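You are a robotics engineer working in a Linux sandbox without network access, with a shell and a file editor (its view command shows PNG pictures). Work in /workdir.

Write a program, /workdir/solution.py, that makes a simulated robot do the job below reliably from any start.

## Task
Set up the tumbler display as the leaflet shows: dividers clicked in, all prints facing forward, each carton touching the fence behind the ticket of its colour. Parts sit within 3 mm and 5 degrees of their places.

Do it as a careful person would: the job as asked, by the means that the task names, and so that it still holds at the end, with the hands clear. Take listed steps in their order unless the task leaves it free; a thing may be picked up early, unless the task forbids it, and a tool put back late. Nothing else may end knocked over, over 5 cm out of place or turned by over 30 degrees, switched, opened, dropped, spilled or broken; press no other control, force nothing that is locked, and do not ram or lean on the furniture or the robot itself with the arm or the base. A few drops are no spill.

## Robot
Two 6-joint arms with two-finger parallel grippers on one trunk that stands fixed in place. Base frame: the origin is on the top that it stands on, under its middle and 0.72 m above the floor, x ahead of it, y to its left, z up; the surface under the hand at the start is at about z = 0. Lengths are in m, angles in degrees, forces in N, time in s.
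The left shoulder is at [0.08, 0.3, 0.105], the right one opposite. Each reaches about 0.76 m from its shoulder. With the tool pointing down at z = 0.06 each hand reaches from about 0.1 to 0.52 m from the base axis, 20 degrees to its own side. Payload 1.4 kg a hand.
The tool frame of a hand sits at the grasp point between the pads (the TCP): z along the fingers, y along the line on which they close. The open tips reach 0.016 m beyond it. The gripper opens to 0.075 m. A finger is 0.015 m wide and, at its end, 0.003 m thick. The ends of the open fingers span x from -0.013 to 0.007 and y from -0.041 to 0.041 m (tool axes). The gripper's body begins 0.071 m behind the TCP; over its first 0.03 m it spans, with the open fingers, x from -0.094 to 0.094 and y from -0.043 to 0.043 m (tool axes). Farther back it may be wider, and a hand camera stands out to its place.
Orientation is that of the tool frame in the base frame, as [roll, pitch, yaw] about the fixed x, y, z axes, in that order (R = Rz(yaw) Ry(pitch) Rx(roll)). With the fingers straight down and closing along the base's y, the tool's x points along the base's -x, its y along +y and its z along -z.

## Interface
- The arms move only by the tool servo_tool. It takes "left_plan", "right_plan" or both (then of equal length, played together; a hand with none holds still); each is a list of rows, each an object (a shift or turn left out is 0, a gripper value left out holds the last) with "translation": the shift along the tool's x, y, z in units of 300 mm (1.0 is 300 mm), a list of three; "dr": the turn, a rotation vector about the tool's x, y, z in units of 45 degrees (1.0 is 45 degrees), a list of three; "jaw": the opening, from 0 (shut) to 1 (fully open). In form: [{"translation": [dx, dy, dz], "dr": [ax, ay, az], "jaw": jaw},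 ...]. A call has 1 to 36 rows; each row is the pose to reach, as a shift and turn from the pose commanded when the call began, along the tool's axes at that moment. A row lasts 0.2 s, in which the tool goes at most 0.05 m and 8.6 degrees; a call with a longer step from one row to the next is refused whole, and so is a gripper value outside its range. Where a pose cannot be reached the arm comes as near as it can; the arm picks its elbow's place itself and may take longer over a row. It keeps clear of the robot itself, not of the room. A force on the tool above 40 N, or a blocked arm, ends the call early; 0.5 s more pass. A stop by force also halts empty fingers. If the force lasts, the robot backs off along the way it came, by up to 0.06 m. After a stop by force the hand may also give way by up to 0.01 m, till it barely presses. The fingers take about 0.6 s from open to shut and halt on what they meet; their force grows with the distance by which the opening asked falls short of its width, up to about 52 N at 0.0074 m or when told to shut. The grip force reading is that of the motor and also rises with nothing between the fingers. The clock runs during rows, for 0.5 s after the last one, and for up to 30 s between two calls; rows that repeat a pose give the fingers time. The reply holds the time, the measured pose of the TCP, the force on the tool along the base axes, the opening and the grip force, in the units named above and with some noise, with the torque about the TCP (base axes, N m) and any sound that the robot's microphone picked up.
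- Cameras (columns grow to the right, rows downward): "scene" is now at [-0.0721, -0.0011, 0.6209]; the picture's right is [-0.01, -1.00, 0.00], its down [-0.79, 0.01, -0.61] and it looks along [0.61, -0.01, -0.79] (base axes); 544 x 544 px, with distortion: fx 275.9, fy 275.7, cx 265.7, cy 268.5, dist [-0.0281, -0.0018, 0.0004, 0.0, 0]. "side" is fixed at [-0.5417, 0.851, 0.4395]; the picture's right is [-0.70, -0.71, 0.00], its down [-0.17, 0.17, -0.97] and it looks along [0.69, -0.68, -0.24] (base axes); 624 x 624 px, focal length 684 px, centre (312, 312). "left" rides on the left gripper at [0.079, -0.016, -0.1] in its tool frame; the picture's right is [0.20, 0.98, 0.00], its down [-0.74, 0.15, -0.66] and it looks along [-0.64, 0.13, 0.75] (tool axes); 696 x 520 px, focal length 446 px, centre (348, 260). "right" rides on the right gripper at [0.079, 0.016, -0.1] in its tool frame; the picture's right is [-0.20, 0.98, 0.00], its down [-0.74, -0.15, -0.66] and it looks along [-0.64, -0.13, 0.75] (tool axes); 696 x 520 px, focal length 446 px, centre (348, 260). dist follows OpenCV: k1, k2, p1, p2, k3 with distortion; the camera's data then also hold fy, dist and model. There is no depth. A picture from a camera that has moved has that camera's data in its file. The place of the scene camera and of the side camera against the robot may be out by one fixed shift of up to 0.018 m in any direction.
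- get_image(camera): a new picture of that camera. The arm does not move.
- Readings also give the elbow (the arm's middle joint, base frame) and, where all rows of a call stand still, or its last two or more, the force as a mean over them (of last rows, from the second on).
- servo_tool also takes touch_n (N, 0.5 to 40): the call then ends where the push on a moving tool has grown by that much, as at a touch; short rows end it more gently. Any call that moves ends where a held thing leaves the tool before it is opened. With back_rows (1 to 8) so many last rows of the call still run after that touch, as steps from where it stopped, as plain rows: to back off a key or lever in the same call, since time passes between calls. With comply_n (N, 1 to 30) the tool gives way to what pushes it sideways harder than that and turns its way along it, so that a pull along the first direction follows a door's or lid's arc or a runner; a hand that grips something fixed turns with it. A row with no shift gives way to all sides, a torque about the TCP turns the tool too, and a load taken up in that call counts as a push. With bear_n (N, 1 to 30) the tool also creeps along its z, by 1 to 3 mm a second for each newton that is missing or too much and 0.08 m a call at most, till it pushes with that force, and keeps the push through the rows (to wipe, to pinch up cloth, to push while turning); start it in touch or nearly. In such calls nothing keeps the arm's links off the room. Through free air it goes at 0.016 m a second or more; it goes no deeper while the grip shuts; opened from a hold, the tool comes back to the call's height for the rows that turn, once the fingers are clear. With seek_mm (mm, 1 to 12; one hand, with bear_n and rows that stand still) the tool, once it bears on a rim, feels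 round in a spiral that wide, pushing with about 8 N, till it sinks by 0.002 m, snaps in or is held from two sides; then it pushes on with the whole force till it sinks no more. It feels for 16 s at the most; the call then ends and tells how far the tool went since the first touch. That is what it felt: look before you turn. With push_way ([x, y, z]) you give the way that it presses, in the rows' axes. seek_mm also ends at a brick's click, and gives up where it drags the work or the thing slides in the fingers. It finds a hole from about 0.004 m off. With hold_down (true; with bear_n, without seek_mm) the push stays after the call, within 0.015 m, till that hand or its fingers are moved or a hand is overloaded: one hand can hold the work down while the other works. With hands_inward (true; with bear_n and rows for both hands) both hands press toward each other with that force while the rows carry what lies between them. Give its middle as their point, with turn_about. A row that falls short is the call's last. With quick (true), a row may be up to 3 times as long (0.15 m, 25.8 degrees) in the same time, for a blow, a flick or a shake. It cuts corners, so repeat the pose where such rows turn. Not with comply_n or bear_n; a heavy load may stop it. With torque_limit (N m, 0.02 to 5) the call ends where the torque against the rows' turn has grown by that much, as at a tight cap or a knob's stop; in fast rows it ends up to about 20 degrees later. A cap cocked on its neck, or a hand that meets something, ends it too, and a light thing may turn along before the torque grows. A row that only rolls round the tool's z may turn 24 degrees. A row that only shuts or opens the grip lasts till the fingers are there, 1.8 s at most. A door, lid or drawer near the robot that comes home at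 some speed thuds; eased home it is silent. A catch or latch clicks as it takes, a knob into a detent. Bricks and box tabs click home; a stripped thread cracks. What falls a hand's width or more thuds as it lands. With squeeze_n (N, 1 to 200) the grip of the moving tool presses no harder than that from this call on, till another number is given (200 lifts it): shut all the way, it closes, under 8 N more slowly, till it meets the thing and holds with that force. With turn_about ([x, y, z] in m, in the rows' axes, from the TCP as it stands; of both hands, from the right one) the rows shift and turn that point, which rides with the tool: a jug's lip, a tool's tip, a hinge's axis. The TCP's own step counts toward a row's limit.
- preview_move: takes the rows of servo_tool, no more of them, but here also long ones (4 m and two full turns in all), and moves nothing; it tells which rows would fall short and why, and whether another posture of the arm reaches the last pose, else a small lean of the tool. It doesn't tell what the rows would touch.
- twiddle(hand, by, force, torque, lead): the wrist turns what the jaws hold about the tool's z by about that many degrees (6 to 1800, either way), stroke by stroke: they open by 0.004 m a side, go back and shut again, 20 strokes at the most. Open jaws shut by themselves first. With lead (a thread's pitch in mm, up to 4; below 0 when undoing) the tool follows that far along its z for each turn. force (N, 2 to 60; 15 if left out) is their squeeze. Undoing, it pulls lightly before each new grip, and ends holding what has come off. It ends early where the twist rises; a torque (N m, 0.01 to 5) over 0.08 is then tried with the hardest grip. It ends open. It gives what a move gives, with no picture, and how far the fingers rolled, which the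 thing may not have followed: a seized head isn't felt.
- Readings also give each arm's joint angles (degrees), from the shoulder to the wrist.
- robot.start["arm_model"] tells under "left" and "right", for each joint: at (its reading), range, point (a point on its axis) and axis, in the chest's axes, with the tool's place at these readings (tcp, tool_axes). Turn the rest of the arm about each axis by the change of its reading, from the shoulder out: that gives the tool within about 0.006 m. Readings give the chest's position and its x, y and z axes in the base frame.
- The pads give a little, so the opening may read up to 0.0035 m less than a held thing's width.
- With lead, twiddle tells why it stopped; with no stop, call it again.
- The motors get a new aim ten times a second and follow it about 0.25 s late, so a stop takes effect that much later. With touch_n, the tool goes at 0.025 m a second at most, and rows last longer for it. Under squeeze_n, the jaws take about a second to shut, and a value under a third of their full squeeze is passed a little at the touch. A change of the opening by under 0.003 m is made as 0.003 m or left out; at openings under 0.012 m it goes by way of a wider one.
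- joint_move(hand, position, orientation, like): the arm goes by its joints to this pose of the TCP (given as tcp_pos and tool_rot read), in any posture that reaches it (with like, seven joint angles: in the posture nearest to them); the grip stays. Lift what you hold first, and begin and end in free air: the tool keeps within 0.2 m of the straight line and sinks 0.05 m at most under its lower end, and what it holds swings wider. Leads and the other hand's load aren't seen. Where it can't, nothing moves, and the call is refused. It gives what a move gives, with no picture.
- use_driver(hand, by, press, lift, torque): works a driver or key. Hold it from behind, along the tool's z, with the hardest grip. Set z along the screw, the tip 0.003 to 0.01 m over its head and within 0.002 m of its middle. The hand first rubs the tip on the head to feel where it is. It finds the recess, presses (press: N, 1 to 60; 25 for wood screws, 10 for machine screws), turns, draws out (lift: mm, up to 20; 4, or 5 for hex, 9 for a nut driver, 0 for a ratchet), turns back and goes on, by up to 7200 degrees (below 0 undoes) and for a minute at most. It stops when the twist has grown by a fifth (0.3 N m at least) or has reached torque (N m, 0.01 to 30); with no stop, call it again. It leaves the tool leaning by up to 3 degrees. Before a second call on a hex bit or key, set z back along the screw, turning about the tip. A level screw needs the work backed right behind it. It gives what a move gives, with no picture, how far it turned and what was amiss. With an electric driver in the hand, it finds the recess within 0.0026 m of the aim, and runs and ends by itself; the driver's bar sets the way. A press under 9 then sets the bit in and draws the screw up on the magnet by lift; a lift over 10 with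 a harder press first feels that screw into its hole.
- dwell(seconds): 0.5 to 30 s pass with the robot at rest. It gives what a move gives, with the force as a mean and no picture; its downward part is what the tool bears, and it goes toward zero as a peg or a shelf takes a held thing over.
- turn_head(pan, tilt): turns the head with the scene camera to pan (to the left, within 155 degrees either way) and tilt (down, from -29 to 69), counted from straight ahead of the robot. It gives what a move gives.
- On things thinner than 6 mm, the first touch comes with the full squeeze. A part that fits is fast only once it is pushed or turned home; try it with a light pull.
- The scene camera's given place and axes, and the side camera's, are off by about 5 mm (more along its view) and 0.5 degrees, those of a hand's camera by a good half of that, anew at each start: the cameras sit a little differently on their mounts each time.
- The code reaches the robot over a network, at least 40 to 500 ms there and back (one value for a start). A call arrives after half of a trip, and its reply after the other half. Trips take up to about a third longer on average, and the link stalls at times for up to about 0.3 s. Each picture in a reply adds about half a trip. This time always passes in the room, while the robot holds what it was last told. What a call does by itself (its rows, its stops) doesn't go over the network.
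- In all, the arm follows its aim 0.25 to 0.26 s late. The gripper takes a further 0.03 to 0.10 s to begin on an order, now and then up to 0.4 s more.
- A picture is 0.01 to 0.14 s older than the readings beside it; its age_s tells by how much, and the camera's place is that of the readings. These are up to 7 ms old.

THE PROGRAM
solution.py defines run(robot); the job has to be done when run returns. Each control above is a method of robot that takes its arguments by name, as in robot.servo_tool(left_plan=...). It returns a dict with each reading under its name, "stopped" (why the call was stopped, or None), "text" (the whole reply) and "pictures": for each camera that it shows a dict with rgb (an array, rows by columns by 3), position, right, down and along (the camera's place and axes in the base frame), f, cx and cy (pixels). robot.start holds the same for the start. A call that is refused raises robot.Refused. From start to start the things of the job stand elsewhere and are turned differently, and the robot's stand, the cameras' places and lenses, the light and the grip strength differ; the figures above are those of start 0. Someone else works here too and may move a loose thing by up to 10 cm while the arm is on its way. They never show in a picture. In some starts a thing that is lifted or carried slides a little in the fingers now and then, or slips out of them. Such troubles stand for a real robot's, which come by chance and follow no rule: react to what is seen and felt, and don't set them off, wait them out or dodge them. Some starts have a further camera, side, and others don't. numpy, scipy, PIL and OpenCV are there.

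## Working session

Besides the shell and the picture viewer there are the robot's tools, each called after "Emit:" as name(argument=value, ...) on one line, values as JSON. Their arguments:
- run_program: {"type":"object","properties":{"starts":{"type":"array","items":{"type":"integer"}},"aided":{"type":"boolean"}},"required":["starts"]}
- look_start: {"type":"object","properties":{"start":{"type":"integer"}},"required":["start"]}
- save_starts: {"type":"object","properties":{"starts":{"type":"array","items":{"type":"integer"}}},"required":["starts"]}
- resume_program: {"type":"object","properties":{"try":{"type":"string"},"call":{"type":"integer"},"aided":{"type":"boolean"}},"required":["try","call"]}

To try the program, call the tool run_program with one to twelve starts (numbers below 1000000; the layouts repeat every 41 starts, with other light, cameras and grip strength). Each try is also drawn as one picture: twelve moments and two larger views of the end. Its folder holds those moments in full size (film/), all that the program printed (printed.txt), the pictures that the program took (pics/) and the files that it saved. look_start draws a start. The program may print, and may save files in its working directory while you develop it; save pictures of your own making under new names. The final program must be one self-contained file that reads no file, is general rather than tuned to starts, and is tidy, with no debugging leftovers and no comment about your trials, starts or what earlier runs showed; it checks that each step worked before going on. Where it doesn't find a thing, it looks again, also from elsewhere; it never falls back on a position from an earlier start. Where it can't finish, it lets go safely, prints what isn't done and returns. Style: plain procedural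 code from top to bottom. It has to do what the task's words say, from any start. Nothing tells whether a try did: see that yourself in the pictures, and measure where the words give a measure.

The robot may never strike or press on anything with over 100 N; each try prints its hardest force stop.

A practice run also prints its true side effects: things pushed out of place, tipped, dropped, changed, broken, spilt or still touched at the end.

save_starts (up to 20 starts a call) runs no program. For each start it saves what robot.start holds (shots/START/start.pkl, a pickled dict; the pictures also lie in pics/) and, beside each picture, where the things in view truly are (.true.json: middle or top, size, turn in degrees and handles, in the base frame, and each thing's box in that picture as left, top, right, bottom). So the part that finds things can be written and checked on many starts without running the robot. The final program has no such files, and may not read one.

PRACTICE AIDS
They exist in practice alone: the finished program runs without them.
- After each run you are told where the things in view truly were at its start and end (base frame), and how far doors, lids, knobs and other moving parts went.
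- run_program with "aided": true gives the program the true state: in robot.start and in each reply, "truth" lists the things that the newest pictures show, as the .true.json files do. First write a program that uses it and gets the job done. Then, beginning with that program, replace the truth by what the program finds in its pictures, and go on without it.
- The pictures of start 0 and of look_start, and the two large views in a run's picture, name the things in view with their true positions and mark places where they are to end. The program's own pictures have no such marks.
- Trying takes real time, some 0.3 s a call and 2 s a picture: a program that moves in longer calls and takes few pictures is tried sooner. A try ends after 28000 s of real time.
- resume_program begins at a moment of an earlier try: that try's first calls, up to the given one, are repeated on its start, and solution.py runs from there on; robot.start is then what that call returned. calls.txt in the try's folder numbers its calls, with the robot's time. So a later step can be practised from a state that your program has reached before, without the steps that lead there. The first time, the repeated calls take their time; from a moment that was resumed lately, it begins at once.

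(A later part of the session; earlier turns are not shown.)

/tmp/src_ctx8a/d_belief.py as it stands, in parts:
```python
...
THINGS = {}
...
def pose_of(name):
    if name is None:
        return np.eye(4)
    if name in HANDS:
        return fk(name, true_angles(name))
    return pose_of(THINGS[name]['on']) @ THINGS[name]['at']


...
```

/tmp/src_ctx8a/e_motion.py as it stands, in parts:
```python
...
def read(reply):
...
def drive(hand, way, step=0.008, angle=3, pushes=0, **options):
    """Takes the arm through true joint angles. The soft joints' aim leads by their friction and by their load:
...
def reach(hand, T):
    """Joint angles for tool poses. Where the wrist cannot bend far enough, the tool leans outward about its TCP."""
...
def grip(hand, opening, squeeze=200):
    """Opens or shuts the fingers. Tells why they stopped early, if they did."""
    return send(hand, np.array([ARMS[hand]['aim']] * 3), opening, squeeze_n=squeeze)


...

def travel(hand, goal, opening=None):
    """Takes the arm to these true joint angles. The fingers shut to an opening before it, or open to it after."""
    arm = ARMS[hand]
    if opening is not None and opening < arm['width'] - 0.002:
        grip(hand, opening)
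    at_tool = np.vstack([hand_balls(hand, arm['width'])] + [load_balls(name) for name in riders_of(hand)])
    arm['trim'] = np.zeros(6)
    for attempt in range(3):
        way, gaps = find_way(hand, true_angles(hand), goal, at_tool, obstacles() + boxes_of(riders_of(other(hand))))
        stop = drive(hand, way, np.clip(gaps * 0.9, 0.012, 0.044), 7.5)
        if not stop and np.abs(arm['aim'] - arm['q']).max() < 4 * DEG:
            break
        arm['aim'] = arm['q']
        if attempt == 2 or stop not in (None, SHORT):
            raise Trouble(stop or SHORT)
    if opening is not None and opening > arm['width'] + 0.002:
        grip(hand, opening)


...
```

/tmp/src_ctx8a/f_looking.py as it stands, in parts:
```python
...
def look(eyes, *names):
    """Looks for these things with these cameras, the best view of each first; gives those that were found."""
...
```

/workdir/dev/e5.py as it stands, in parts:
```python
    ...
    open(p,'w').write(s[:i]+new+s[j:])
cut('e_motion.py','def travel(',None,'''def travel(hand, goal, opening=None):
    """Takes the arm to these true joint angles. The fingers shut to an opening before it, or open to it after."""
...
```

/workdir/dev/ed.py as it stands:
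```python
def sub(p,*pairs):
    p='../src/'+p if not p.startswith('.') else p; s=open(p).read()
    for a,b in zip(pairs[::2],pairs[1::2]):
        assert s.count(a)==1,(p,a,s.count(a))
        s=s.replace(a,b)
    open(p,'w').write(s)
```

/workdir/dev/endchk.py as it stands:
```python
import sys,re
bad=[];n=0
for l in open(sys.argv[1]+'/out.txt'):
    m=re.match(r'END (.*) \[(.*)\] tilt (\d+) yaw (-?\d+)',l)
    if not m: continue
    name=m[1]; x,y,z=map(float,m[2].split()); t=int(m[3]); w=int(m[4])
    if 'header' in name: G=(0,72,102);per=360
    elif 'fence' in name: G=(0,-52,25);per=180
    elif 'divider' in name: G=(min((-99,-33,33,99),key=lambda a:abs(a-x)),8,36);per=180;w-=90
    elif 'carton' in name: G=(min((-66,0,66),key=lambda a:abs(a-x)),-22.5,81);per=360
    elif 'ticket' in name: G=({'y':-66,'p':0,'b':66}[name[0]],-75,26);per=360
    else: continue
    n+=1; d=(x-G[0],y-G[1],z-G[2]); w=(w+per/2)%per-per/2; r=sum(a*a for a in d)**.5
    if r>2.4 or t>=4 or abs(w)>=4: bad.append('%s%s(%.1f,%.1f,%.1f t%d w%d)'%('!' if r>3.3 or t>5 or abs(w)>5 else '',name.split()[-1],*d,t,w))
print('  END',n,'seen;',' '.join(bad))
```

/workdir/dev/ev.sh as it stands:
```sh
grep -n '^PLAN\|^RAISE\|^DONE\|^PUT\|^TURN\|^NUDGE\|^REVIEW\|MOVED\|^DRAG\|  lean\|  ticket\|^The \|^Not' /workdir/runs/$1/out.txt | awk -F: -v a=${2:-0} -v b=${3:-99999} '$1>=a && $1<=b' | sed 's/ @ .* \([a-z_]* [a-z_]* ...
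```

```bash
cd /workdir/dev; export PYTHONPATH=/workdir/dev; cat > /tmp/e3.py <<'E'
from ed import sub
sub('e_motion.py','''def travel(hand, goal, opening=None):
    """Takes the arm to these true joint angles. The fingers shut to an opening before it, or open to it after."""
''','''def travel(hand, goal, opening=None, wary=False):
    """Takes the arm to these true joint angles. The fingers shut to an opening before it, or open to it after.
    If wary, it stops short of a goal where the room is tight. Tells whether it went all the way."""
''',"""        stop = drive(hand, way, np.clip(gaps * 0.9, 0.012, 0.044), 7.5)
""","""        count = np.flatnonzero(gaps > 0.028).max(initial=0) + 1 if wary and gaps[-1] < 0.018 else len(way)
        stop = drive(hand, way[:count], np.clip(gaps[:count] * 0.9, 0.012, 0.044), 7.5)
""","""    if opening is not None and opening > arm['width'] + 0.002:
        grip(hand, opening)
""","""    if opening is not None and opening > arm['width'] + 0.002 and count == len(way):
        grip(hand, opening)
    return count == len(way)
""")
s=open('../src/f_looking.py').read().rstrip('\n')+'''


def approach(hand, goal, name, opening=None):
    """Takes the tool to a pose near a thing. Where the room is tight, it looks from a little way off first."""
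    at = inv(pose_of(name)) @ goal
    if not travel(hand, reach(hand, goal), opening, wary=True):
        look([hand], THINGS[name]['on'] or name)
        travel(hand, reach(hand, pose_of(name) @ at), opening)

'''
open('../src/f_looking.py','w').write(s)
E
python3 /tmp/e3.py; python3 build.py; python3 names.py | grep -v 'shadows\|unused . \|unused .* in ' | head -20; cat build.py; cat sm.sh; cat load.py; cat t3.py
```

```text
unused globals {'_', 'time', 'os', 'restore', 'setup_truth', 'grasp_set'}
long lines [148, 578, 579, 612, 820, 919, 964, 968, 1003, 1057, 1079, 1177, 1336, 1386, 1388, 1400, 1424, 1457, 1655, 1656, 1683, 1684, 1727, 1814, 2197, 2200, 2207, 2220, 2225, 2236, 2262, 2266, 2267, 2268, 2278, 2282, 2291] 2297
import glob,sys,re
src=''.join(open(n).read()+'\n' for n in sorted(glob.glob('/workdir/src/[a-z]_*.py')))
args=sys.argv[1:]
if args==['final']:
    src=''.join(l for l in src.splitlines(True) if not l.rstrip().endswith('#D'))
    src=re.sub(r'\n+(# -----)',r'\n\n\n\1',src); src=re.sub(r'\n{2,}(def |class )',r'\n\n\n\1',src).rstrip()+'\n'
else:
    src+='\nrun2=run\n'+open('/workdir/dev/dbg.py').read()+''.join(open(a).read() for a in args)
open('/workdir/solution.py','w').write(src)
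compile(src,'solution.py','exec')
# summary of troubles and the end state of each try of a run
for d in /workdir/runs/$1_*; do echo "== $(basename $d) $(grep -c '^DONE' $d/out.txt) done; slid fits $(grep -c '~ ok' $d/out.txt)"; grep -n '^RAISE\|^CRASH\|^Not done' $d/out.txt | sed 's/ @ .* \([a-z_]* [a-z_]*\) call/ @ \1/' | cut -c1-${2:-130} | head -${3:-8}; python3 /workdir/dev/endchk.py $d; done
OFFLINE=1
import glob,pickle,time,sys
exec(''.join(open(n).read() for n in sorted(glob.glob('/workdir/src/[a-y]_*.py')))+open('/workdir/dev/dbg.py').read())
np.set_printoptions(precision=2,suppress=True,linewidth=190)
from plot import *
import os; os.makedirs('/workdir/pics/v',exist_ok=True); DEV.out='/workdir/pics/v'
exec(open('t2.py').read().split("if __name__")[0]); exec(open('top.py').read())
def say(*a):
    if a[0]=='PLAN': out.append('%s%.1f'%(a[4][0],a[3]))
    if 'V' in os.environ: print(*a)
DEV.say=say
def drag_deck(way):
    h,handle,ch,n=deck_grasp(way)
    if not n: return []
    out.append('[%s%s %d/%d %s]'%(h[0],handle[0],n,len(way),g(twist(way[n-1])[[0,1,5]]/(MM,MM,DEG),0)[1:-1])); THINGS['deck']['at']=way[n-1]; return way[n:]
def move_carton(name,spot): THINGS[name]['at']=spot; out.append('t')
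def take(h,n,ch): set_thing(n,h,inv(GRASPS[THINGS[n]['kind']][0][ch]),IN_HAND,retries=0); ARMS[h]['away']=GRASPS[THINGS[n]['kind']][2][ch]
park=check_table=lambda *a:0
def set_in(h,n,base,goal,depth): set_thing('place',base,goal,[0]*6); set_thing(n,base,goal,IN_SLOT)
def free_places(name):
    places = place(RANDOM.uniform(0.15, 0.48, 3000), RANDOM.uniform(-0.6, 0.6, 3000), RANDOM.uniform(-np.pi, np.pi, 3000))
    return places[gap(carry(places, spots([0], [0], (10, 120))), 0.04, obstacles(name)[1:]) > 0.035][:250]
def start(s):
    global out
    fake(s); DEV.log=[]; out=[]
    for h in HANDS: ARMS[h]['q']=PARKED[h]
if __name__=='__main__':
  for s in map(int,sys.argv[1:]) if sys.argv[1:] else range(41):
    start(s); t=time.time()
    try:
      for i in range(len(STEPS)):
        do_step(STEPS[i:])
        if i in (8,11):
            tools=pose_of('deck')@homes('fence',0)[0]@NUDGES['fence'][0]
            out.append('F%.1f'%max(ease(h,np.stack([tools,shift(z=.03)@tools]),0,obstacles('fence')).max() for h in HANDS))
    except Trouble as e: out.append('TROUBLE '+str(e))
    print(s,' '.join(out),'%.0fs'%(time.time()-t),flush=True)
```

Emit:
run_program(starts=[258,259,260,263,264,265], aided=true)

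```text
start 258: the program ran to its end; ended at 2270 s after 1615 calls; force stops 3, the hardest at 40 N; side effects: none; picture: runs/031_start258/film.png
truly, at the start (base frame, m): display deck middle [0.361, 0.043, 0.019], turned 140.0 degrees; front fence middle [0.593, 0.185, 0.023], turned -135.0 degrees; header board middle [0.625, 0.153, 0.1], turned -135.0 degrees; little tumbler carton middle [0.101, -0.142, 0.063], turned 40.0 degrees; yellow price ticket middle [0.064, -0.106, 0.024], turned -135.0 degrees; little tumbler carton middle [0.223, -0.243, 0.063], turned 79.0 degrees; pink price ticket middle [0.02, -0.15, 0.024], turned -135.0 degrees; little tumbler carton middle [0.247, -0.062, 0.063], turned 79.0 degrees; blue price ticket middle [0.107, -0.062, 0.024], turned -135.0 degrees; lane divider middle [0.523, 0.297, 0.034], turned -135.0 degrees; lane divider middle [0.495, 0.269, 0.034], turned -135.0 degrees; lane divider middle [0.467, 0.24, 0.034], turned -135.0 degrees; lane divider middle [0.438, 0.212, 0.034], turned -135.0 degrees; leaflet middle [0.461, -0.291, 0.133], turned -128.0 degrees
truly, at the end (base frame, m): display deck middle [0.306, 0.105, 0.019], turned -72.0 degrees; front fence middle [0.256, 0.089, 0.025], turned -72.0 degrees; header board middle [0.374, 0.127, 0.102], turned -72.0 degrees; little tumbler carton middle [0.266, 0.159, 0.081], turned -72.0 degrees; yellow price ticket middle [0.214, 0.144, 0.026], turned -72.0 degrees; little tumbler carton middle [0.285, 0.095, 0.081], turned -72.0 degrees; pink price ticket middle [0.234, 0.08, 0.026], turned -72.0 degrees; little tumbler carton middle [0.305, 0.037, 0.081], turned -72.0 degrees; blue price ticket middle [0.256, 0.018, 0.026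], turned -72.0 degrees; lane divider middle [0.324, 0.076, 0.036], turned -72.0 degrees; lane divider middle [0.303, 0.139, 0.036], turned -72.0 degrees; lane divider middle [0.282, 0.201, 0.036], turned -72.0 degrees; lane divider middle [0.344, 0.013, 0.036], turned -71.0 degrees

start 259: the program ran to its end; ended at 1868 s after 1042 calls; force stops 0; side effects: none; picture: runs/031_start259/film.png
truly, at the start (base frame, m): display deck middle [0.366, 0.006, 0.019], turned -171.0 degrees; front fence middle [0.438, 0.3, 0.023], turned -90.0 degrees; header board middle [0.484, 0.3, 0.1], turned -90.0 degrees; little tumbler carton middle [0.472, -0.275, 0.063], turned 95.0 degrees; yellow price ticket middle [0.27, -0.28, 0.024], turned -90.0 degrees; little tumbler carton middle [0.489, -0.378, 0.063], turned -1.0 degrees; pink price ticket middle [0.27, -0.342, 0.024], turned -90.0 degrees; little tumbler carton middle [0.38, -0.227, 0.063], turned 121.0 degrees; blue price ticket middle [0.27, -0.218, 0.024], turned -90.0 degrees; lane divider middle [0.31, 0.33, 0.034], turned -90.0 degrees; lane divider middle [0.31, 0.29, 0.034], turned -90.0 degrees; lane divider middle [0.31, 0.25, 0.034], turned -90.0 degrees; lane divider middle [0.31, 0.21, 0.034], turned -90.0 degrees; leaflet middle [0.666, -0.053, 0.133], turned -102.0 degrees
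truly, at the end (base frame, m): display deck middle [0.369, 0.013, 0.019], turned -139.0 degrees; front fence middle [0.334, 0.052, 0.025], turned -139.0 degrees; header board middle [0.416, -0.041, 0.102], turned -139.0 degrees; little tumbler carton middle [0.403, 0.072, 0.081], turned -139.0 degrees; yellow price ticket middle [0.37, 0.112, 0.026], turned -139.0 degrees; little tumbler carton middle [0.354, 0.03, 0.081], turned -139.0 degrees; pink price ticket middle [0.32, 0.069, 0.026], turned -139.0 degrees; little tumbler carton middle [0.303, -0.015, 0.081], turned -139.0 degrees; blue price ticket middle [0.269, 0.026, 0.026], turned -139.0 degrees; lane divider middle [0.3, -0.058, 0.036], turned -139.0 degrees; lane divider middle [0.349, -0.015, 0.036], turned -138.0 degrees; lane divider middle [0.449, 0.072, 0.036], turned -139.0 degrees; lane divider middle [0.399, 0.028, 0.036], turned -139.0 degrees

start 260: the program ran to its end; ended at 1939 s after 1096 calls; force stops 0; side effects: none; picture: runs/031_start260/film.png
truly, at the start (base frame, m): display deck middle [0.337, -0.209, 0.019], turned 73.0 degrees; front fence middle [0.338, 0.1, 0.023], turned -90.0 degrees; header board middle [0.384, 0.1, 0.1], turned -90.0 degrees; little tumbler carton middle [0.372, -0.465, 0.063], turned 72.0 degrees; yellow price ticket middle [0.17, -0.48, 0.024], turned -90.0 degrees; little tumbler carton middle [0.257, -0.563, 0.063], turned 76.0 degrees; pink price ticket middle [0.17, -0.542, 0.024], turned -90.0 degrees; little tumbler carton middle [0.232, -0.41, 0.063], turned 76.0 degrees; blue price ticket middle [0.17, -0.418, 0.024], turned -90.0 degrees; lane divider middle [0.21, 0.13, 0.034], turned -90.0 degrees; lane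 divider middle [0.21, 0.09, 0.034], turned -90.0 degrees; lane divider middle [0.21, 0.05, 0.034], turned -90.0 degrees; lane divider middle [0.21, 0.01, 0.034], turned -90.0 degrees; leaflet middle [0.589, -0.376, 0.133], turned -91.0 degrees; tumbler shipping case middle [0.6, 0.31, 0.068], turned -87.0 degrees
truly, at the end (base frame, m): display deck middle [0.322, -0.158, 0.019], turned -10.0 degrees; front fence middle [0.313, -0.209, 0.025], turned 170.0 degrees; header board middle [0.335, -0.085, 0.102], turned -10.0 degrees; little tumbler carton middle [0.252, -0.169, 0.081], turned -10.0 degrees; yellow price ticket middle [0.244, -0.221, 0.026], turned -10.0 degrees; little tumbler carton middle [0.315, -0.18, 0.081], turned -10.0 degrees; pink price ticket middle [0.309, -0.231, 0.026], turned -10.0 degrees; little tumbler carton middle [0.38, -0.192, 0.081], turned -10.0 degrees; blue price ticket middle [0.374, -0.243, 0.026], turned -10.0 degrees; lane divider middle [0.356, -0.156, 0.036], turned -10.0 degrees; lane divider middle [0.291, -0.144, 0.036], turned -10.0 degrees; lane divider middle [0.226, -0.133, 0.036], turned -10.0 degrees; lane divider middle [0.421, -0.168, 0.036], turned -10.0 degrees

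start 263: the program ran to its end; ended at 2260 s after 1518 calls; force stops 4, the hardest at 52 N; side effects: none; picture: runs/031_start263/film.png
truly, at the start (base frame, m): display deck middle [0.265, -0.25, 0.019], turned -91.0 degrees; front fence middle [0.388, 0.05, 0.023], turned -90.0 degrees; header board middle [0.434, 0.05, 0.1], turned -90.0 degrees; little tumbler carton middle [0.401, -0.547, 0.063], turned 93.0 degrees; yellow price ticket middle [0.22, -0.53, 0.024], turned -90.0 degrees; little tumbler carton middle [0.36, -0.654, 0.063], turned 34.0 degrees; pink price ticket middle [0.22, -0.592, 0.024], turned -90.0 degrees; little tumbler carton middle [0.381, -0.432, 0.063], turned 122.0 degrees; blue price ticket middle [0.22, -0.468, 0.024], turned -90.0 degrees; lane divider middle [0.26, 0.08, 0.034], turned -90.0 degrees; lane divider middle [0.26, 0.04, 0.034], turned -90.0 degrees; lane divider middle [0.26, 0.0, 0.034], turned -90.0 degrees; lane divider middle [0.26, -0.04, 0.034], turned -90.0 degrees; leaflet middle [0.581, -0.475, 0.133], turned -80.0 degrees; tumbler shipping case middle [0.65, 0.26, 0.068], turned -87.0 degrees
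truly, at the end (base frame, m): display deck middle [0.31, -0.214, 0.019], turned -13.0 degrees; front fence middle [0.298, -0.265, 0.025], turned -13.0 degrees; header board middle [0.326, -0.146, 0.102], turned -13.0 degrees; little tumbler carton middle [0.239, -0.22, 0.081], turned -13.0 degrees; yellow price ticket middle [0.229, -0.272, 0.026], turned -13.0 degrees; little tumbler carton middle [0.304, -0.236, 0.081], turned -13.0 degrees; pink price ticket middle [0.293, -0.288, 0.026], turned -13.0 degrees; little tumbler carton middle [0.367, -0.25, 0.081], turned -13.0 degrees; blue price ticket middle [0.357, -0.303, 0.026], turned -13.0 degrees; lane divider middle [0.216, -0.184, 0.036], turned -13.0 degrees; lane divider middle [0.28, -0.199, 0.036], turned -13.0 degrees; lane divider middle [0.344, -0.214, 0.036], turned -13.0 degrees; lane divider middle [0.409, -0.229, 0.036], turned -13.0 degrees

start 264: the program ran to its end; ended at 1778 s after 1157 calls; force stops 0; side effects: none; picture: runs/031_start264/film.png
truly, at the start (base frame, m): display deck middle [0.234, -0.198, 0.019], turned -79.0 degrees; front fence middle [0.288, 0.1, 0.023], turned -90.0 degrees; header board middle [0.334, 0.1, 0.1], turned -90.0 degrees; little tumbler carton middle [0.372, -0.471, 0.063], turned 101.0 degrees; yellow price ticket middle [0.12, -0.48, 0.024], turned -90.0 degrees; little tumbler carton middle [0.216, -0.61, 0.063], turned 25.0 degrees; pink price ticket middle [0.12, -0.542, 0.024], turned -90.0 degrees; little tumbler carton middle [0.202, -0.415, 0.063], turned 123.0 degrees; blue price ticket middle [0.12, -0.418, 0.024], turned -90.0 degrees; lane divider middle [0.16, 0.13, 0.034], turned -90.0 degrees; lane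 divider middle [0.16, 0.09, 0.034], turned -90.0 degrees; lane divider middle [0.16, 0.05, 0.034], turned -90.0 degrees; lane divider middle [0.16, 0.01, 0.034], turned -90.0 degrees; leaflet middle [0.529, -0.226, 0.133], turned -90.0 degrees; tumbler shipping case middle [0.55, 0.31, 0.068], turned -87.0 degrees
truly, at the end (base frame, m): display deck middle [0.288, -0.152, 0.019], turned 149.0 degrees; front fence middle [0.315, -0.107, 0.025], turned 149.0 degrees; header board middle [0.251, -0.213, 0.102], turned 149.0 degrees; little tumbler carton middle [0.357, -0.168, 0.081], turned 148.0 degrees; yellow price ticket middle [0.384, -0.121, 0.026], turned 149.0 degrees; little tumbler carton middle [0.3, -0.133, 0.081], turned 149.0 degrees; pink price ticket middle [0.328, -0.087, 0.026], turned 149.0 degrees; little tumbler carton middle [0.241, -0.099, 0.081], turned 147.0 degrees; blue price ticket middle [0.272, -0.053, 0.026], turned 149.0 degrees; lane divider middle [0.312, -0.176, 0.036], turned 149.0 degrees; lane divider middle [0.369, -0.21, 0.036], turned 149.0 degrees; lane divider middle [0.199, -0.107, 0.036], turned -31.0 degrees; lane divider middle [0.256, -0.141, 0.036], turned -31.0 degrees

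start 265: the program ran to its end; ended at 2317 s after 1063 calls; force stops 1, the hardest at 42 N; side effects: lane divider is still touched; picture: runs/031_start265/film.png
truly, at the start (base frame, m): display deck middle [0.31, -0.246, 0.019], turned 84.0 degrees; front fence middle [0.338, 0.05, 0.023], turned -90.0 degrees; header board middle [0.384, 0.05, 0.1], turned -90.0 degrees; little tumbler carton middle [0.346, -0.54, 0.063], turned 132.0 degrees; yellow price ticket middle [0.17, -0.53, 0.024], turned -90.0 degrees; little tumbler carton middle [0.231, -0.536, 0.063], turned -23.0 degrees; pink price ticket middle [0.17, -0.592, 0.024], turned -90.0 degrees; little tumbler carton middle [0.367, -0.436, 0.063], turned 88.0 degrees; blue price ticket middle [0.17, -0.468, 0.024], turned -90.0 degrees; lane divider middle [0.21, 0.08, 0.034], turned -90.0 degrees; lane divider middle [0.21, 0.04, 0.034], turned -90.0 degrees; lane divider middle [0.21, 0.0, 0.034], turned -90.0 degrees; lane divider middle [0.21, -0.04, 0.034], turned -90.0 degrees; leaflet middle [0.55, -0.321, 0.133], turned -98.0 degrees; tumbler shipping case middle [0.6, 0.26, 0.068], turned -87.0 degrees
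truly, at the end (base frame, m): display deck middle [0.269, -0.239, 0.019], turned 118.0 degrees; front fence middle [0.339, 0.051, 0.023], turned -90.0 degrees; header board middle [0.386, -0.081, 0.045], turned 118.0 degrees; little tumbler carton middle [0.346, -0.54, 0.063], turned 132.0 degrees; yellow price ticket middle [0.17, -0.53, 0.024], turned -90.0 degrees; little tumbler carton middle [0.231, -0.536, 0.063], turned -23.0 degrees; pink price ticket middle [0.17, -0.592, 0.024], turned -90.0 degrees; little tumbler carton middle [0.367, -0.436, 0.063], turned 88.0 degrees; blue price ticket middle [0.17, -0.468, 0.024], turned -90.0 degrees; lane divider middle [0.305, -0.424, 0.533], turned 64.0 degrees; lane divider middle [0.21, 0.04, 0.034], turned -90.0 degrees; lane divider middle [0.277, -0.272, 0.036], turned -62.0 degrees; lane divider middle [0.308, -0.33, 0.036], turned -62.0 degrees
```

```bash
cd /workdir; bash dev/sm.sh 031 150 10
```

```text
== 031_start258 12 done; slid fits 1
240:RAISE 1 the deck is not where it was @ close_on lose 209
388:RAISE 2 a pose is out of reach @ put glide 345
604:RAISE 3 the header does not find its slot @ insert find_slot 530
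  END 12 seen; carton(2.3,1.1,0.0 t0 w0) carton(3.0,-0.6,0.0 t0 w0) ticket(1.5,-1.2,0.0 t5 w0)
== 031_start259 12 done; slid fits 2
371:RAISE 1 the fence is not where it was @ close_on lose 320
  END 12 seen; ticket(0.9,-0.4,0.0 t5 w0)
== 031_start260 12 done; slid fits 1
758:RAISE 1 the fence is not where it was @ check_seat lose 661
  END 12 seen; carton(-3.1,-0.4,0.0 t0 w0) carton(-3.0,-0.9,0.0 t0 w0)
== 031_start263 14 done; slid fits 0
  END 12 seen; carton(-2.4,0.2,0.0 t0 w0) ticket(-0.2,-1.1,0.0 t5 w0)
== 031_start264 12 done; slid fits 4
  END 12 seen; ticket(-0.3,-1.0,0.0 t5 w0) ticket(-0.8,-1.3,0.0 t5 w0) ticket(-1.3,-1.6,0.0 t5 w0)
== 031_start265 3 done; slid fits 1
212:RAISE 1 stopped in row 6 (right hand): the held thing left the tool; the commanded pose is now the measured one @ approach travel 165
448:RAISE 2 the header is not where it was @ close_on lose 374
517:RAISE 3 the header is not where it was @ close_on lose 403
586:RAISE 4 the header is not where it was @ close_on lose 431
821:RAISE 5 the divider 1 does not find its slot @ insert find_slot 585
1090:RAISE 6 the divider 1 does not find its slot @ insert find_slot 731
1237:RAISE 7 the deck is not where it was @ measure lose 784
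1420:RAISE 8 the deck is not where it was @ measure lose 846
1674:RAISE 9 the divider 1 sticks on the rim of its slot @ set_in insert 957
1676:RAISE 10 the divider 1 sticks on the rim of its slot @ set_up persist 957
  END 12 seen; !fence(223.2,-146.0,-2.0 t4 w-28) !board(84.6,-249.5,-57.0 t73 w0) !carton(-235.9,95.8,-18.0 t0 w14) !ticket(-144.5,299.0,-2.0 t0 w152) !carton(-178.4,195.5,-18.0 t0 w-141) !ticket(-265.2,328.1,-2.0 t0 w152) !carton(-153.9,28.5,-18.0 t0 w-30) !ticket(-221.7,269.9,-2.0 t0 w152) !divider(-81.2,47.1,497.0 t109 w-54) !divider(175.0,-86.9,-2.0 t0 w-28)
```

```bash
cd /workdir; bash dev/ev.sh 031_start265 0 600 | grep -v '    v[0-9]' | cut -c1-160; sed -n 195,216p runs/031_start265/out.txt | cut -c1-200; cat dev/endchk.py
```

```text
82:  ticket ticket 1 pink [0.0 0.0 0.0] [0.20 0.00 -0.20 0.00]
83:  ticket ticket 2 blue [0.0 0.0 1.3] [1.74 0.00 -1.74 0.00]
84:  ticket ticket 3 yellow [0.8 0.0 0.0] [0.89 0.00 -0.89 0.00]
94:DRAG right deck [0.0 72.0 38.0 | -180.0 0.0 0.0] 9 of 9 [307.4 -245.5 -0.0 | 0.0 -0.0 84.1] [287.4 -225.5 0.0 | 0.0 0.0 174.1]
123:DRAG right deck [0.0 72.0 38.0 | -180.0 0.0 0.0] 6 of 6 [292.1 -261.6 -0.0 | 0.0 -0.0 122.2] [287.4 -225.5 0.0 | 0.0 0.0 174.1]
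149:DRAG right deck [0.0 72.0 38.0 | -180.0 0.0 0.0] 4 of 4 [305.3 -251.4 0.0 | -0.0 -0.0 144.9] [287.4 -225.5 0.0 | 0.0 0.0 174.1]
174:DRAG right deck [0.0 72.0 38.0 | -180.0 0.0 0.0] 2 of 2 [301.8 -250.5 0.0 | -0.0 -0.0 156.2] [287.4 -225.5 0.0 | 0.0 0.0 174.1]
209:PLAN header 0 0.87 right [0.0 0.0 160.0 | -166.3 0.0 68.9]
212:RAISE 1 stopped in row 6 (right hand): the held thing left the tool; the commanded pose is now the measured one @ approach travel 165
226:PLAN header 0 0.86 right [37.5 -0.0 160.0 | -166.3 0.0 68.9]
297:DONE header [-1.2 0.2 -1.2 | -1.3 0.3 0.0]
304:PLAN divider 4 -99 0.55 right [-24.0 0.0 36.4 | 178.5 -0.0 23.5]
353:DONE divider 4 [0.0 0.4 -0.3 | 0.8 0.9 0.1]
360:PLAN divider 3 -33 0.47 right [-24.0 0.0 36.4 | 178.5 -0.0 23.5]
408:DONE divider 3 [-0.1 0.4 -0.1 | 0.5 0.5 0.2]
416:DRAG right header [-75.0 0.0 160.0 | -176.5 0.0 35.1] 7 of 18 [296.3 -221.0 0.0 | -0.0 0.0 173.7] [296.3 -221.0 0.0 | 0.0 0.0 -6.3]
441:DRAG left header [75.0 -0.0 160.0 | -161.4 0.0 79.6] 4 of 12 [267.3 -238.1 0.0 | -0.0 0.0 118.1] [296.3 -221.0 0.0 | 0.0 0.0 -6.3]
448:RAISE 2 the header is not where it was @ close_on lose 374
510:DRAG right header [-75.0 0.0 160.0 | -176.5 0.0 35.1] 2 of 2 [267.6 -238.1 0.0 | -0.0 0.0 118.1] [287.6 -238.1 0.0 | 0.0 0.0 138.1]
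517:RAISE 3 the header is not where it was @ close_on lose 403
579:DRAG right header [-75.0 0.0 160.0 | -176.5 0.0 35.1] 2 of 2 [267.1 -237.7 0.0 | -0.0 0.0 118.1] [287.1 -237.7 0.0 | 0.0 0.0 138.1]
586:RAISE 4 the header is not where it was @ close_on lose 431
    v78 scene deck ok 0.86/643 z=0.6 [0.2 -0.4 0.0 | 0.0 -0.0 0.1]
  drag 1 [-16.6 -6.7 0.0 | -0.0 0.0 -3.8] lag [72.2 -13.7 0.5 | 0.3 0.2 -42.0] grip [6.1 -2.3 -4.1 | 3.9 -15.1 -29.7] 0.0247 [ 9.4  0.3 -3.3]
    v79 right deck ok 0.89/291 z=0.6 [-0.6 1.6 -0.6 | 0.0 -0.0 -0.7]
    v80 scene deck ok 0.87/643 z=0.5 [0.4 -0.4 0.0 | 0.0 -0.0 0.1]
  drag 1 [-8.9 -4.2 0.0 | -0.0 0.0 -0.8] lag [80.3 -23.3 0.5 | 0.3 0.2 -44.4] grip [7.4 -1.9 -8.1 | 3.2 -17.0 -31.9] 0.0243 [10.7  2.9 -0.9]
  stopped: None ["right hand out of reach, approached as far as the arm can: row 2 (row 2: the arm would meet the robot's body; short by 0.005 m and 0.0 degrees)"]
    v81 right deck ok 0.88/293 z=0.2 [0.4 0.2 -0.1 | -0.0 -0.0 0.2]
    v82 scene deck ok 0.87/625 z=0.3 [0.1 -0.2 0.0 | 0.0 -0.0 0.0]
  drag 1 [-8.2 -3.9 0.0 | -0.0 0.0 -0.5] lag [84.1 -21.4 0.6 | 0.3 0.2 -42.2] grip [7.5 -1.9 -8.3 | 3.2 -17.1 -31.8] 0.0243 [10.   2.8  0.1]
  stopped: None ["right hand out of reach, approached as far as the arm can: row 2 (row 2: the arm would meet the robot's body; short by 0.002 m and 6.0 degrees)"]
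  stopped: None ["right hand out of reach, approached as far as the arm can: row 1 (row 1: the arm would meet the robot's body; short by 0.008 m and 2.0 degrees)"]
    v83 right deck ok 0.85/293 z=0.8 [-1.8 0.8 0.2 | 0.0 0.2 -0.3]
    v84 scene deck ok 0.87/599 z=0.9 [0.8 -0.6 0.0 | 0.0 0.0 0.2]
  deck ease [1.00 0.43 0.11 0.11 0.11 0.11 0.11 0.11 0.11 0.00 0.00 0.00] 0.4787246842983808
PLAN header 0 0.8753401360544217 right [0.0 0.0 160.0 | -166.3 0.0 68.9]
    travel right 1 gap [-2 119 91 126 9] [-1.9] [35 20 68 62 -36 -46]
  stopped: stopped in row 6 (right hand): the held thing left the tool; the commanded pose is now the measured one []
RAISE 1 stopped in row 6 (right hand): the held thing left the tool; the commanded pose is now the measured one @ do_step fetch take close_on approach travel call 165
Trouble: stopped in row 6 (right hand): the held thing left the tool; the commanded pose is now the measured one
    travel right 0 gap [29 77 120 120 52] [28.9] [-25 -30 72 48 0 0]
    v85 scene deck ok 0.85/826 z=0.3 [0.1 -0.1 0.0 | 0.0 -0.0 0.0]
    v85 scene leaflet stand ok 0.87/540 z=1.0 [-0.1 0.4 0.0 | -0.0 -0.0 -0.0]
import sys,re
bad=[];n=0
for l in open(sys.argv[1]+'/out.txt'):
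    m=re.match(r'END (.*) \[(.*)\] tilt (\d+) yaw (-?\d+)',l)
    if not m: continue
    name=m[1]; x,y,z=map(float,m[2].split()); t=int(m[3]); w=int(m[4])
    if 'header' in name: G=(0,72,102);per=360
    elif 'fence' in name: G=(0,-52,25);per=180
    elif 'divider' in name: G=(min((-99,-33,33,99),key=lambda a:abs(a-x)),8,36);per=180;w-=90
    elif 'carton' in name: G=(min((-66,0,66),key=lambda a:abs(a-x)),-22.5,81);per=360
    elif 'ticket' in name: G=({'y':-66,'p':0,'b':66}[name[0]],-75,26);per=360
    else: continue
    n+=1; d=(x-G[0],y-G[1],z-G[2]); w=(w+per/2)%per-per/2; r=sum(a*a for a in d)**.5
    if r>2.4 or t>=4 or abs(w)>=4: bad.append('%s%s(%.1f,%.1f,%.1f t%d w%d)'%('!' if r>3.3 or t>5 or abs(w)>5 else '',name.split()[-1],*d,t,w))
print('  END',n,'seen;',' '.join(bad))
```

View /workdir/runs/031_start265/film.png

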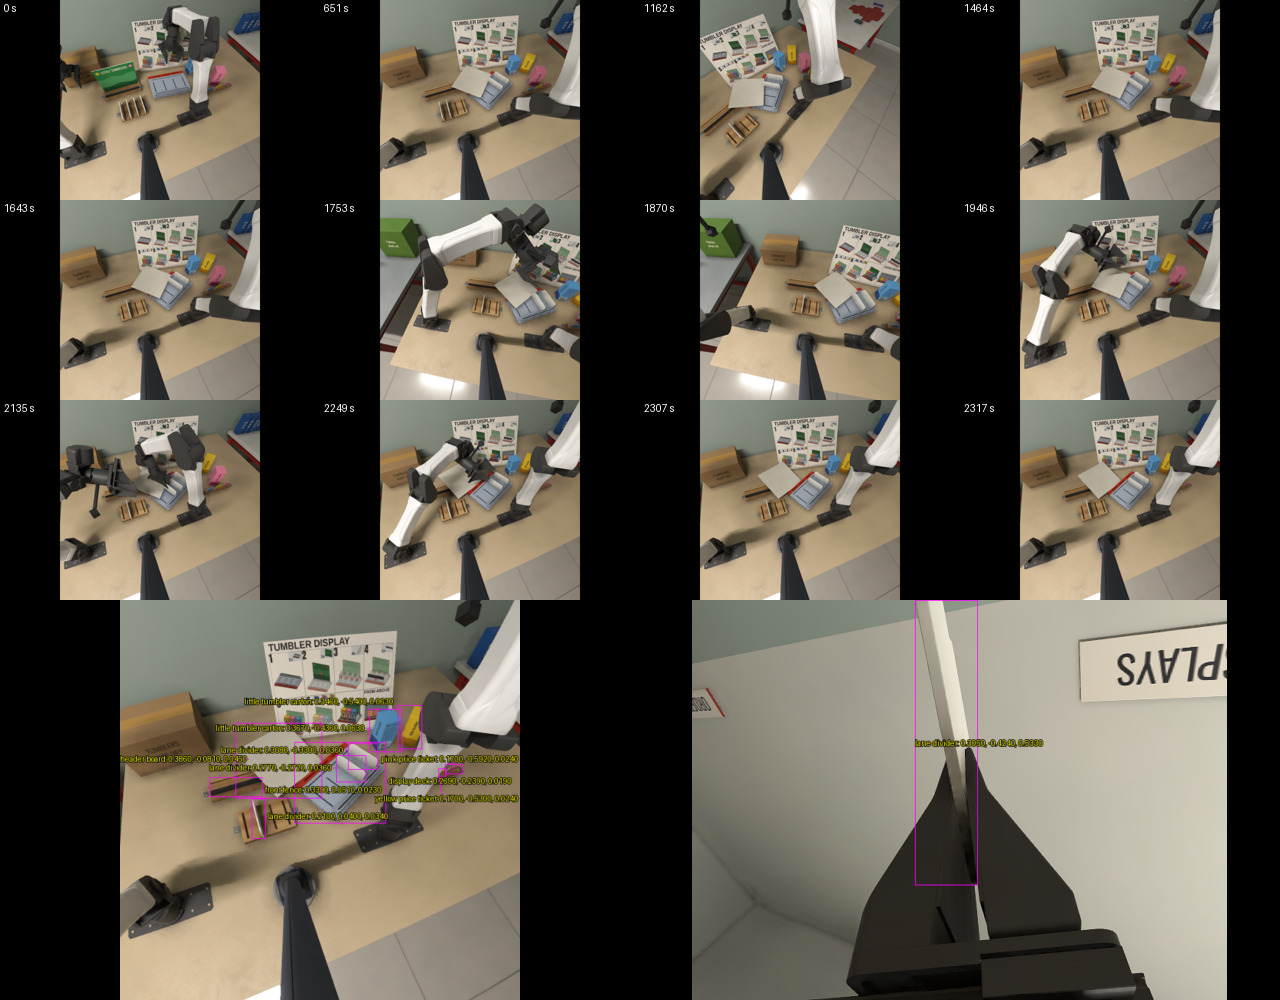

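```bash
cd /workdir; sed -n 414,449p runs/031_start265/out.txt | cut -c1-210; cat dev/mv2.py
```

```text
  deck ease [0.24 0.13 0.13 0.13 0.13 0.13 0.00 0.00 0.00] 0.3518851338361193
   candidate [296.3 -221.0 0.0 | 0.0 0.0 -6.3] [0.96 0.87 -0.11 3.00]
DRAG right header [-75.0 0.0 160.0 | -176.5 0.0 35.1] 7 of 18 [296.3 -221.0 0.0 | -0.0 0.0 173.7] [296.3 -221.0 0.0 | 0.0 0.0 -6.3]
    travel right 1 gap [46 41 67 74 15] [14.8] [-1 -6 88 75 1 6]
    v145 right deck MISS 0.00/0 z=0.0 [-0.0 0.0 0.0 | -0.0 0.0 -0.0]
    travel right 3 gap [30 45 69 67 15] [14.8] [-1 -6 88 75 1 6]
    v146 right deck MISS 0.00/0 z=0.6 [0.7 2.4 -0.6 | 0.1 -0.0 -0.1]
    v146 right header ok 0.84/87 z=1.4 [2.0 -3.4 -2.5 | 0.7 -0.2 -0.7]
    v147 right deck MISS 0.69/11 z=0.7 [2.5 -0.2 0.1 | 0.0 -0.3 0.0]
    v147 right header ok 0.92/95 z=1.2 [-0.6 -0.0 -2.4 | 0.0 -0.2 -0.0]
  gripped 0.0034 [-0.2 -0.1 -0.5 | -0.1 0.2 0.2]
    v148 scene deck ok 0.79/632 z=0.6 [4.6 4.3 0.0 | -0.0 0.0 -0.6]
    v149 right deck MISS 0.84/10 z=1.6 [3.2 2.8 -1.0 | 0.2 -0.4 -0.3]
  drag 1 [-1.4 -6.5 0.0 | 0.0 0.0 12.0] lag [22.2 -37.8 -9.4 | 6.8 -0.1 16.5] grip [2.6 -3.6 0.2 | 0.2 -2.2 2.7] 0.0034 [7.1 3.7 3.5]
    v150 scene deck ok 0.73/578 z=0.9 [5.7 7.4 -0.0 | -0.0 0.0 0.5]
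    v151 right deck MISS 0.00/0 z=0.0 [0.0 0.0 0.0 | 0.0 -0.0 -0.0]
  drag 2 [-10.0 8.3 0.0 | 0.0 0.0 10.2] lag [48.8 -36.5 -20.4 | 11.3 -0.2 27.4] grip [7.4 -3.5 -10.7 | 2.9 -5.7 7.7] 0.0057 [ 8.7 -0.5  6.1]
    v152 scene deck ok 0.74/672 z=1.3 [4.5 4.6 0.0 | -0.0 -0.0 -6.5]
    v153 right deck MISS 0.00/0 z=0.0 [-0.0 0.0 0.0 | -0.0 0.0 0.0]
  drag 3 [-9.2 11.2 0.0 | -0.0 0.0 0.1] lag [79.7 -19.5 -32.9 | 13.2 -0.3 32.0] grip [8.1 3.9 -11.2 | 4.3 -6.5 6.4] 0.0057 [ 8.1 -9.9  8.5]
  stopped: None ['right hand out of reach, approached as far as the arm can: row 11 (row 11: joint 4 at its end (1 is at the shoulder); short by 0.004 m and 2.0 degrees)']
    v154 scene deck ok 0.72/587 z=0.9 [5.3 -1.1 0.0 | 0.0 -0.0 -4.5]
    v155 right deck MISS 0.00/0 z=0.0 [0.0 0.0 0.0 | 0.0 0.0 0.0]
  drag 5 [6.2 7.3 0.0 | -0.0 0.0 4.4] lag [65.1 3.7 -26.7 | 12.4 -0.3 30.2] grip [6.4 5.2 -10.3 | 5.1 -6.4 6.4] 0.0061 [ 3.7 -7.9  9.6]
  stopped: None ['right hand out of reach, approached as far as the arm can: row 7 (row 7: joint 4 at its end (1 is at the shoulder); short by 0.005 m and 0.0 degrees)']
    v156 right deck ok 0.73/143 z=0.3 [2.2 1.8 0.2 | 0.2 -0.1 -0.1]
    v157 scene deck ok 0.72/599 z=0.2 [-0.3 -0.5 0.0 | 0.0 -0.0 0.1]
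DRAG left header [75.0 -0.0 160.0 | -161.4 0.0 79.6] 4 of 12 [267.3 -238.1 0.0 | -0.0 0.0 118.1] [296.3 -221.0 0.0 | 0.0 0.0 -6.3]
    travel right 3 gap [-6 95 77 77 52] [-8.8] [-25 -30 72 48 0 0]
    travel left 2 gap [54 123 125 91 8] [7.5] [-84 10 89 31 -18 -14]
    v158 left  deck MISS 0.00/0 z=0.0 [0.0 0.0 -0.0 | 0.0 -0.0 0.0]
    travel left 3 gap [31 45 51 42 8] [6.4] [-84 10 89 31 -18 -14]
    v159 left  deck MISS 0.46/53 z=0.9 [-3.2 -1.1 -5.3 | 0.0 -0.3 -0.2]
    v159 left  header MISS 0.58/57 z=2.3 [5.5 24.6 1.4 | -0.4 1.3 -1.4]
RAISE 2 the header is not where it was @ persist do_step arrange drag_deck close_on lose call 374
Trouble: the header is not where it was
import sys,cv2,numpy as np
# usage: mv2.py RUN:n[:x0,y0,x1,y1] ...
ims=[]
for a in sys.argv[1:]:
    p=a.split(':'); i=cv2.imread(f'/workdir/runs/{p[0]}/v{int(p[1]):03d}.jpg')
    if len(p)>2: x0,y0,x1,y1=map(int,p[2].split(',')); i=i[y0:y1,x0:x1]
    s=min(520/i.shape[0],696/i.shape[1]); i=cv2.resize(i,None,fx=s,fy=s,interpolation=cv2.INTER_CUBIC)
    o=np.zeros((520,696,3),'u1'); o[:i.shape[0],:i.shape[1]]=i[:520,:696]; ims.append(o)
c=1 if len(ims)==1 else 2 if len(ims)<=4 else 3
while len(ims)%c: ims.append(ims[0]*0)
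im=np.vstack([np.hstack(ims[i:i+c]) for i in range(0,len(ims),c)])
if im.shape[1]>1600: im=cv2.resize(im,None,fx=1600/im.shape[1],fy=1600/im.shape[1],interpolation=cv2.INTER_AREA)
cv2.imwrite('/workdir/pics/a.png',im)
```

```bash
cd /workdir/dev; python3 mv2.py 031_start265:154:180,150,400,330 031_start265:156 031_start265:157:180,150,400,330 031_start265:160:180,150,400,330; cat > /tmp/lg2.py <<'E'
import pickle,sys,numpy as np
L=pickle.load(open(f'/workdir/runs/{sys.argv[1]}/log.pkl','rb'))
t0,t1=map(float,sys.argv[2:4])
for j,m in enumerate(L):
    r=m[6];h=m[1]
    if t0<=r['time']<=t1: print(j,h[0],len(m[2])-1,'t',r['time'],r[h+'_tcp_pos'],r[h+'_tool_rot'],'w',r[h+'_gripper_width'],'G',r[h+'_gripper_force'],'F',r[h+'_contact_force'],'q',np.round(np.degrees(m[3])),'aim',np.round(np.degrees(m[2][-1])),(r['stopped'] or '')[:40],[x for x in r['text'].splitlines() if 'heard' in x])
E
sed -n 355,380p ../runs/031_start265/calls.txt | tr '\n' ';'; echo; python3 /tmp/lg2.py 031_start265 585 650
```

```text
355 602.5 s servo_tool;356 606.8 s servo_tool;357 607.1 s get_image;358 607.7 s get_image;359 611.4 s servo_tool;360 611.8 s get_image;361 612.3 s get_image;362 616.6 s servo_tool;363 617.0 s get_image;364 617.5 s get_image;365 620.9 s servo_tool;366 621.3 s get_image;367 621.9 s get_image;368 623.9 s servo_tool;369 625.5 s servo_tool;370 627.9 s servo_tool;371 628.2 s get_image;372 628.8 s get_image;373 634.6 s servo_tool;374 636.4 s servo_tool;375 641.1 s servo_tool;376 641.5 s get_image;377 644.6 s servo_tool;378 644.9 s get_image;379 650.6 s servo_tool;380 650.9 s get_image;
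213 r 3 t 588.3 [0.2764, -0.2179, 0.108] [-157.2, -31.5, -111.2] w 0.03 G 0.1 F [0.8, 0.5, -0.5] q [ 47.  13. 109.  80.  32. -22.] aim [ 47.  13. 109.  80.  33. -22.]  []
214 r 19 t 593.0 [0.3597, -0.3025, 0.2432] [-176.7, 30.5, 177.7] w 0.03 G 0.1 F [1.7, 1.0, 1.6] q [ 47.  13. 109.  80.  33. -22.] aim [ 2. -7. 86. 71.  5.  4.]  []
215 r 5 t 595.6 [0.3438, -0.3094, 0.2257] [180.0, 23.0, 172.2] w 0.03 G 0.0 F [-0.6, -0.1, 0.7] q [ 2. -7. 86. 71.  5.  4.] aim [-1. -5. 87. 75.  2.  6.]  []
216 r 5 t 598.1 [0.3545, -0.3033, 0.1945] [-179.5, 23.1, 171.7] w 0.03 G 0.1 F [-2.0, -1.1, -1.1] q [-1. -5. 86. 76.  2.  6.] aim [ 0. -4. 94. 68.  4.  8.]  []
217 r 5 t 600.6 [0.3672, -0.305, 0.165] [-179.4, 22.6, 171.7] w 0.03 G 0.1 F [0.8, 0.5, 1.9] q [ 0. -5. 94. 68.  4.  8.] aim [-0. -3. 99. 61.  4.  7.]  []
218 r 3 t 602.5 [0.3674, -0.3054, 0.1645] [-179.4, 22.6, 171.6] w 0.0034 G 49.9 F [0.7, -0.2, 0.4] q [ 0. -3. 99. 62.  4.  8.] aim [-0. -3. 99. 61.  4.  7.]  []
219 r 17 t 606.8 [0.3559, -0.3318, 0.1638] [179.6, 25.0, 160.6] w 0.0034 G 49.7 F [7.1, 3.7, 3.5] q [-0. -3. 99. 62.  4.  8.] aim [ -6.  -7. 105.  66.   9.  18.]  []
220 r 12 t 611.4 [0.3273, -0.355, 0.1725] [179.6, 28.7, 143.1] w 0.0057 G 50.2 F [8.7, -0.5, 6.1] q [ -5.  -7. 103.  59.   6.  13.] aim [ -9. -14. 110.  71.  15.  35.]  []
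221 r 15 t 616.6 [0.2733, -0.354, 0.1732] [-178.7, 30.1, 124.7] w 0.0057 G 50.2 F [8.1, -9.9, 8.5] q [ -8. -14. 108.  61.  13.  26.] aim [ -4. -22. 114.  80.  19.  56.]  []
222 r 11 t 620.9 [0.2426, -0.3332, 0.1729] [-178.3, 30.5, 109.0] w 0.0061 G 50.5 F [3.7, -7.9, 9.6] q [ -5. -22. 112.  71.  24.  47.] aim [  5. -23. 114.  89.  22.  85.]  []
223 r 4 t 623.9 [0.2382, -0.3419, 0.1643] [178.5, 24.2, 112.8] w 0.0038 G 49.5 F [0.9, -1.5, 9.6] q [  4. -22. 112.  84.  30.  73.] aim [ -7. -25. 114.  77.  20.  55.]  []
224 r 3 t 625.5 [0.2248, -0.3211, 0.1503] [179.4, 16.1, 109.5] w 0.016 G 0.0 F [1.5, 0.2, 0.7] q [ -6. -26. 115.  77.  20.  58.] aim [ -7. -25. 114.  77.  20.  55.]  []
225 r 12 t 627.9 [0.2149, -0.2923, 0.1561] [178.7, 8.6, 102.5] w 0.016 G 0.6 F [0.2, -0.1, -1.3] q [ -6. -26. 117.  80.  14.  63.] aim [ -1. -31. 107.  88.  15.  68.]  []
226 r 21 t 634.6 [0.2931, -0.4108, 0.5056] [152.1, 87.0, 125.2] w 0.016 G 0.1 F [-0.2, -1.3, -4.8] q [ -4. -26. 116.  86.   8.  73.] aim [-25. -30.  72.  48.   2.   2.]  []
227 l 3 t 636.4 [0.2824, 0.3947, 0.5231] [10.9, 87.0, 32.8] w 0.03 G 0.1 F [0.3, -0.9, 0.2] q [ 25. -31.  72.  46.   3.   0.] aim [ 25. -31.  72.  46.   3.   0.]  []
228 l 18 t 641.1 [0.1722, -0.1556, 0.263] [-167.6, 59.7, 129.8] w 0.03 G 0.1 F [-1.4, 4.4, -3.5] q [ 25. -31.  72.  46.   4.   0.] aim [-80.   4.  88.  29. -13. -14.]  []
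229 l 9 t 644.6 [0.1368, -0.1701, 0.2225] [-175.6, 55.4, 118.8] w 0.03 G 0.0 F [-0.8, 3.5, -1.4] q [-80.   4.  88.  29. -13. -15.] aim [-85.   8.  89.  28. -15. -13.]  []
```

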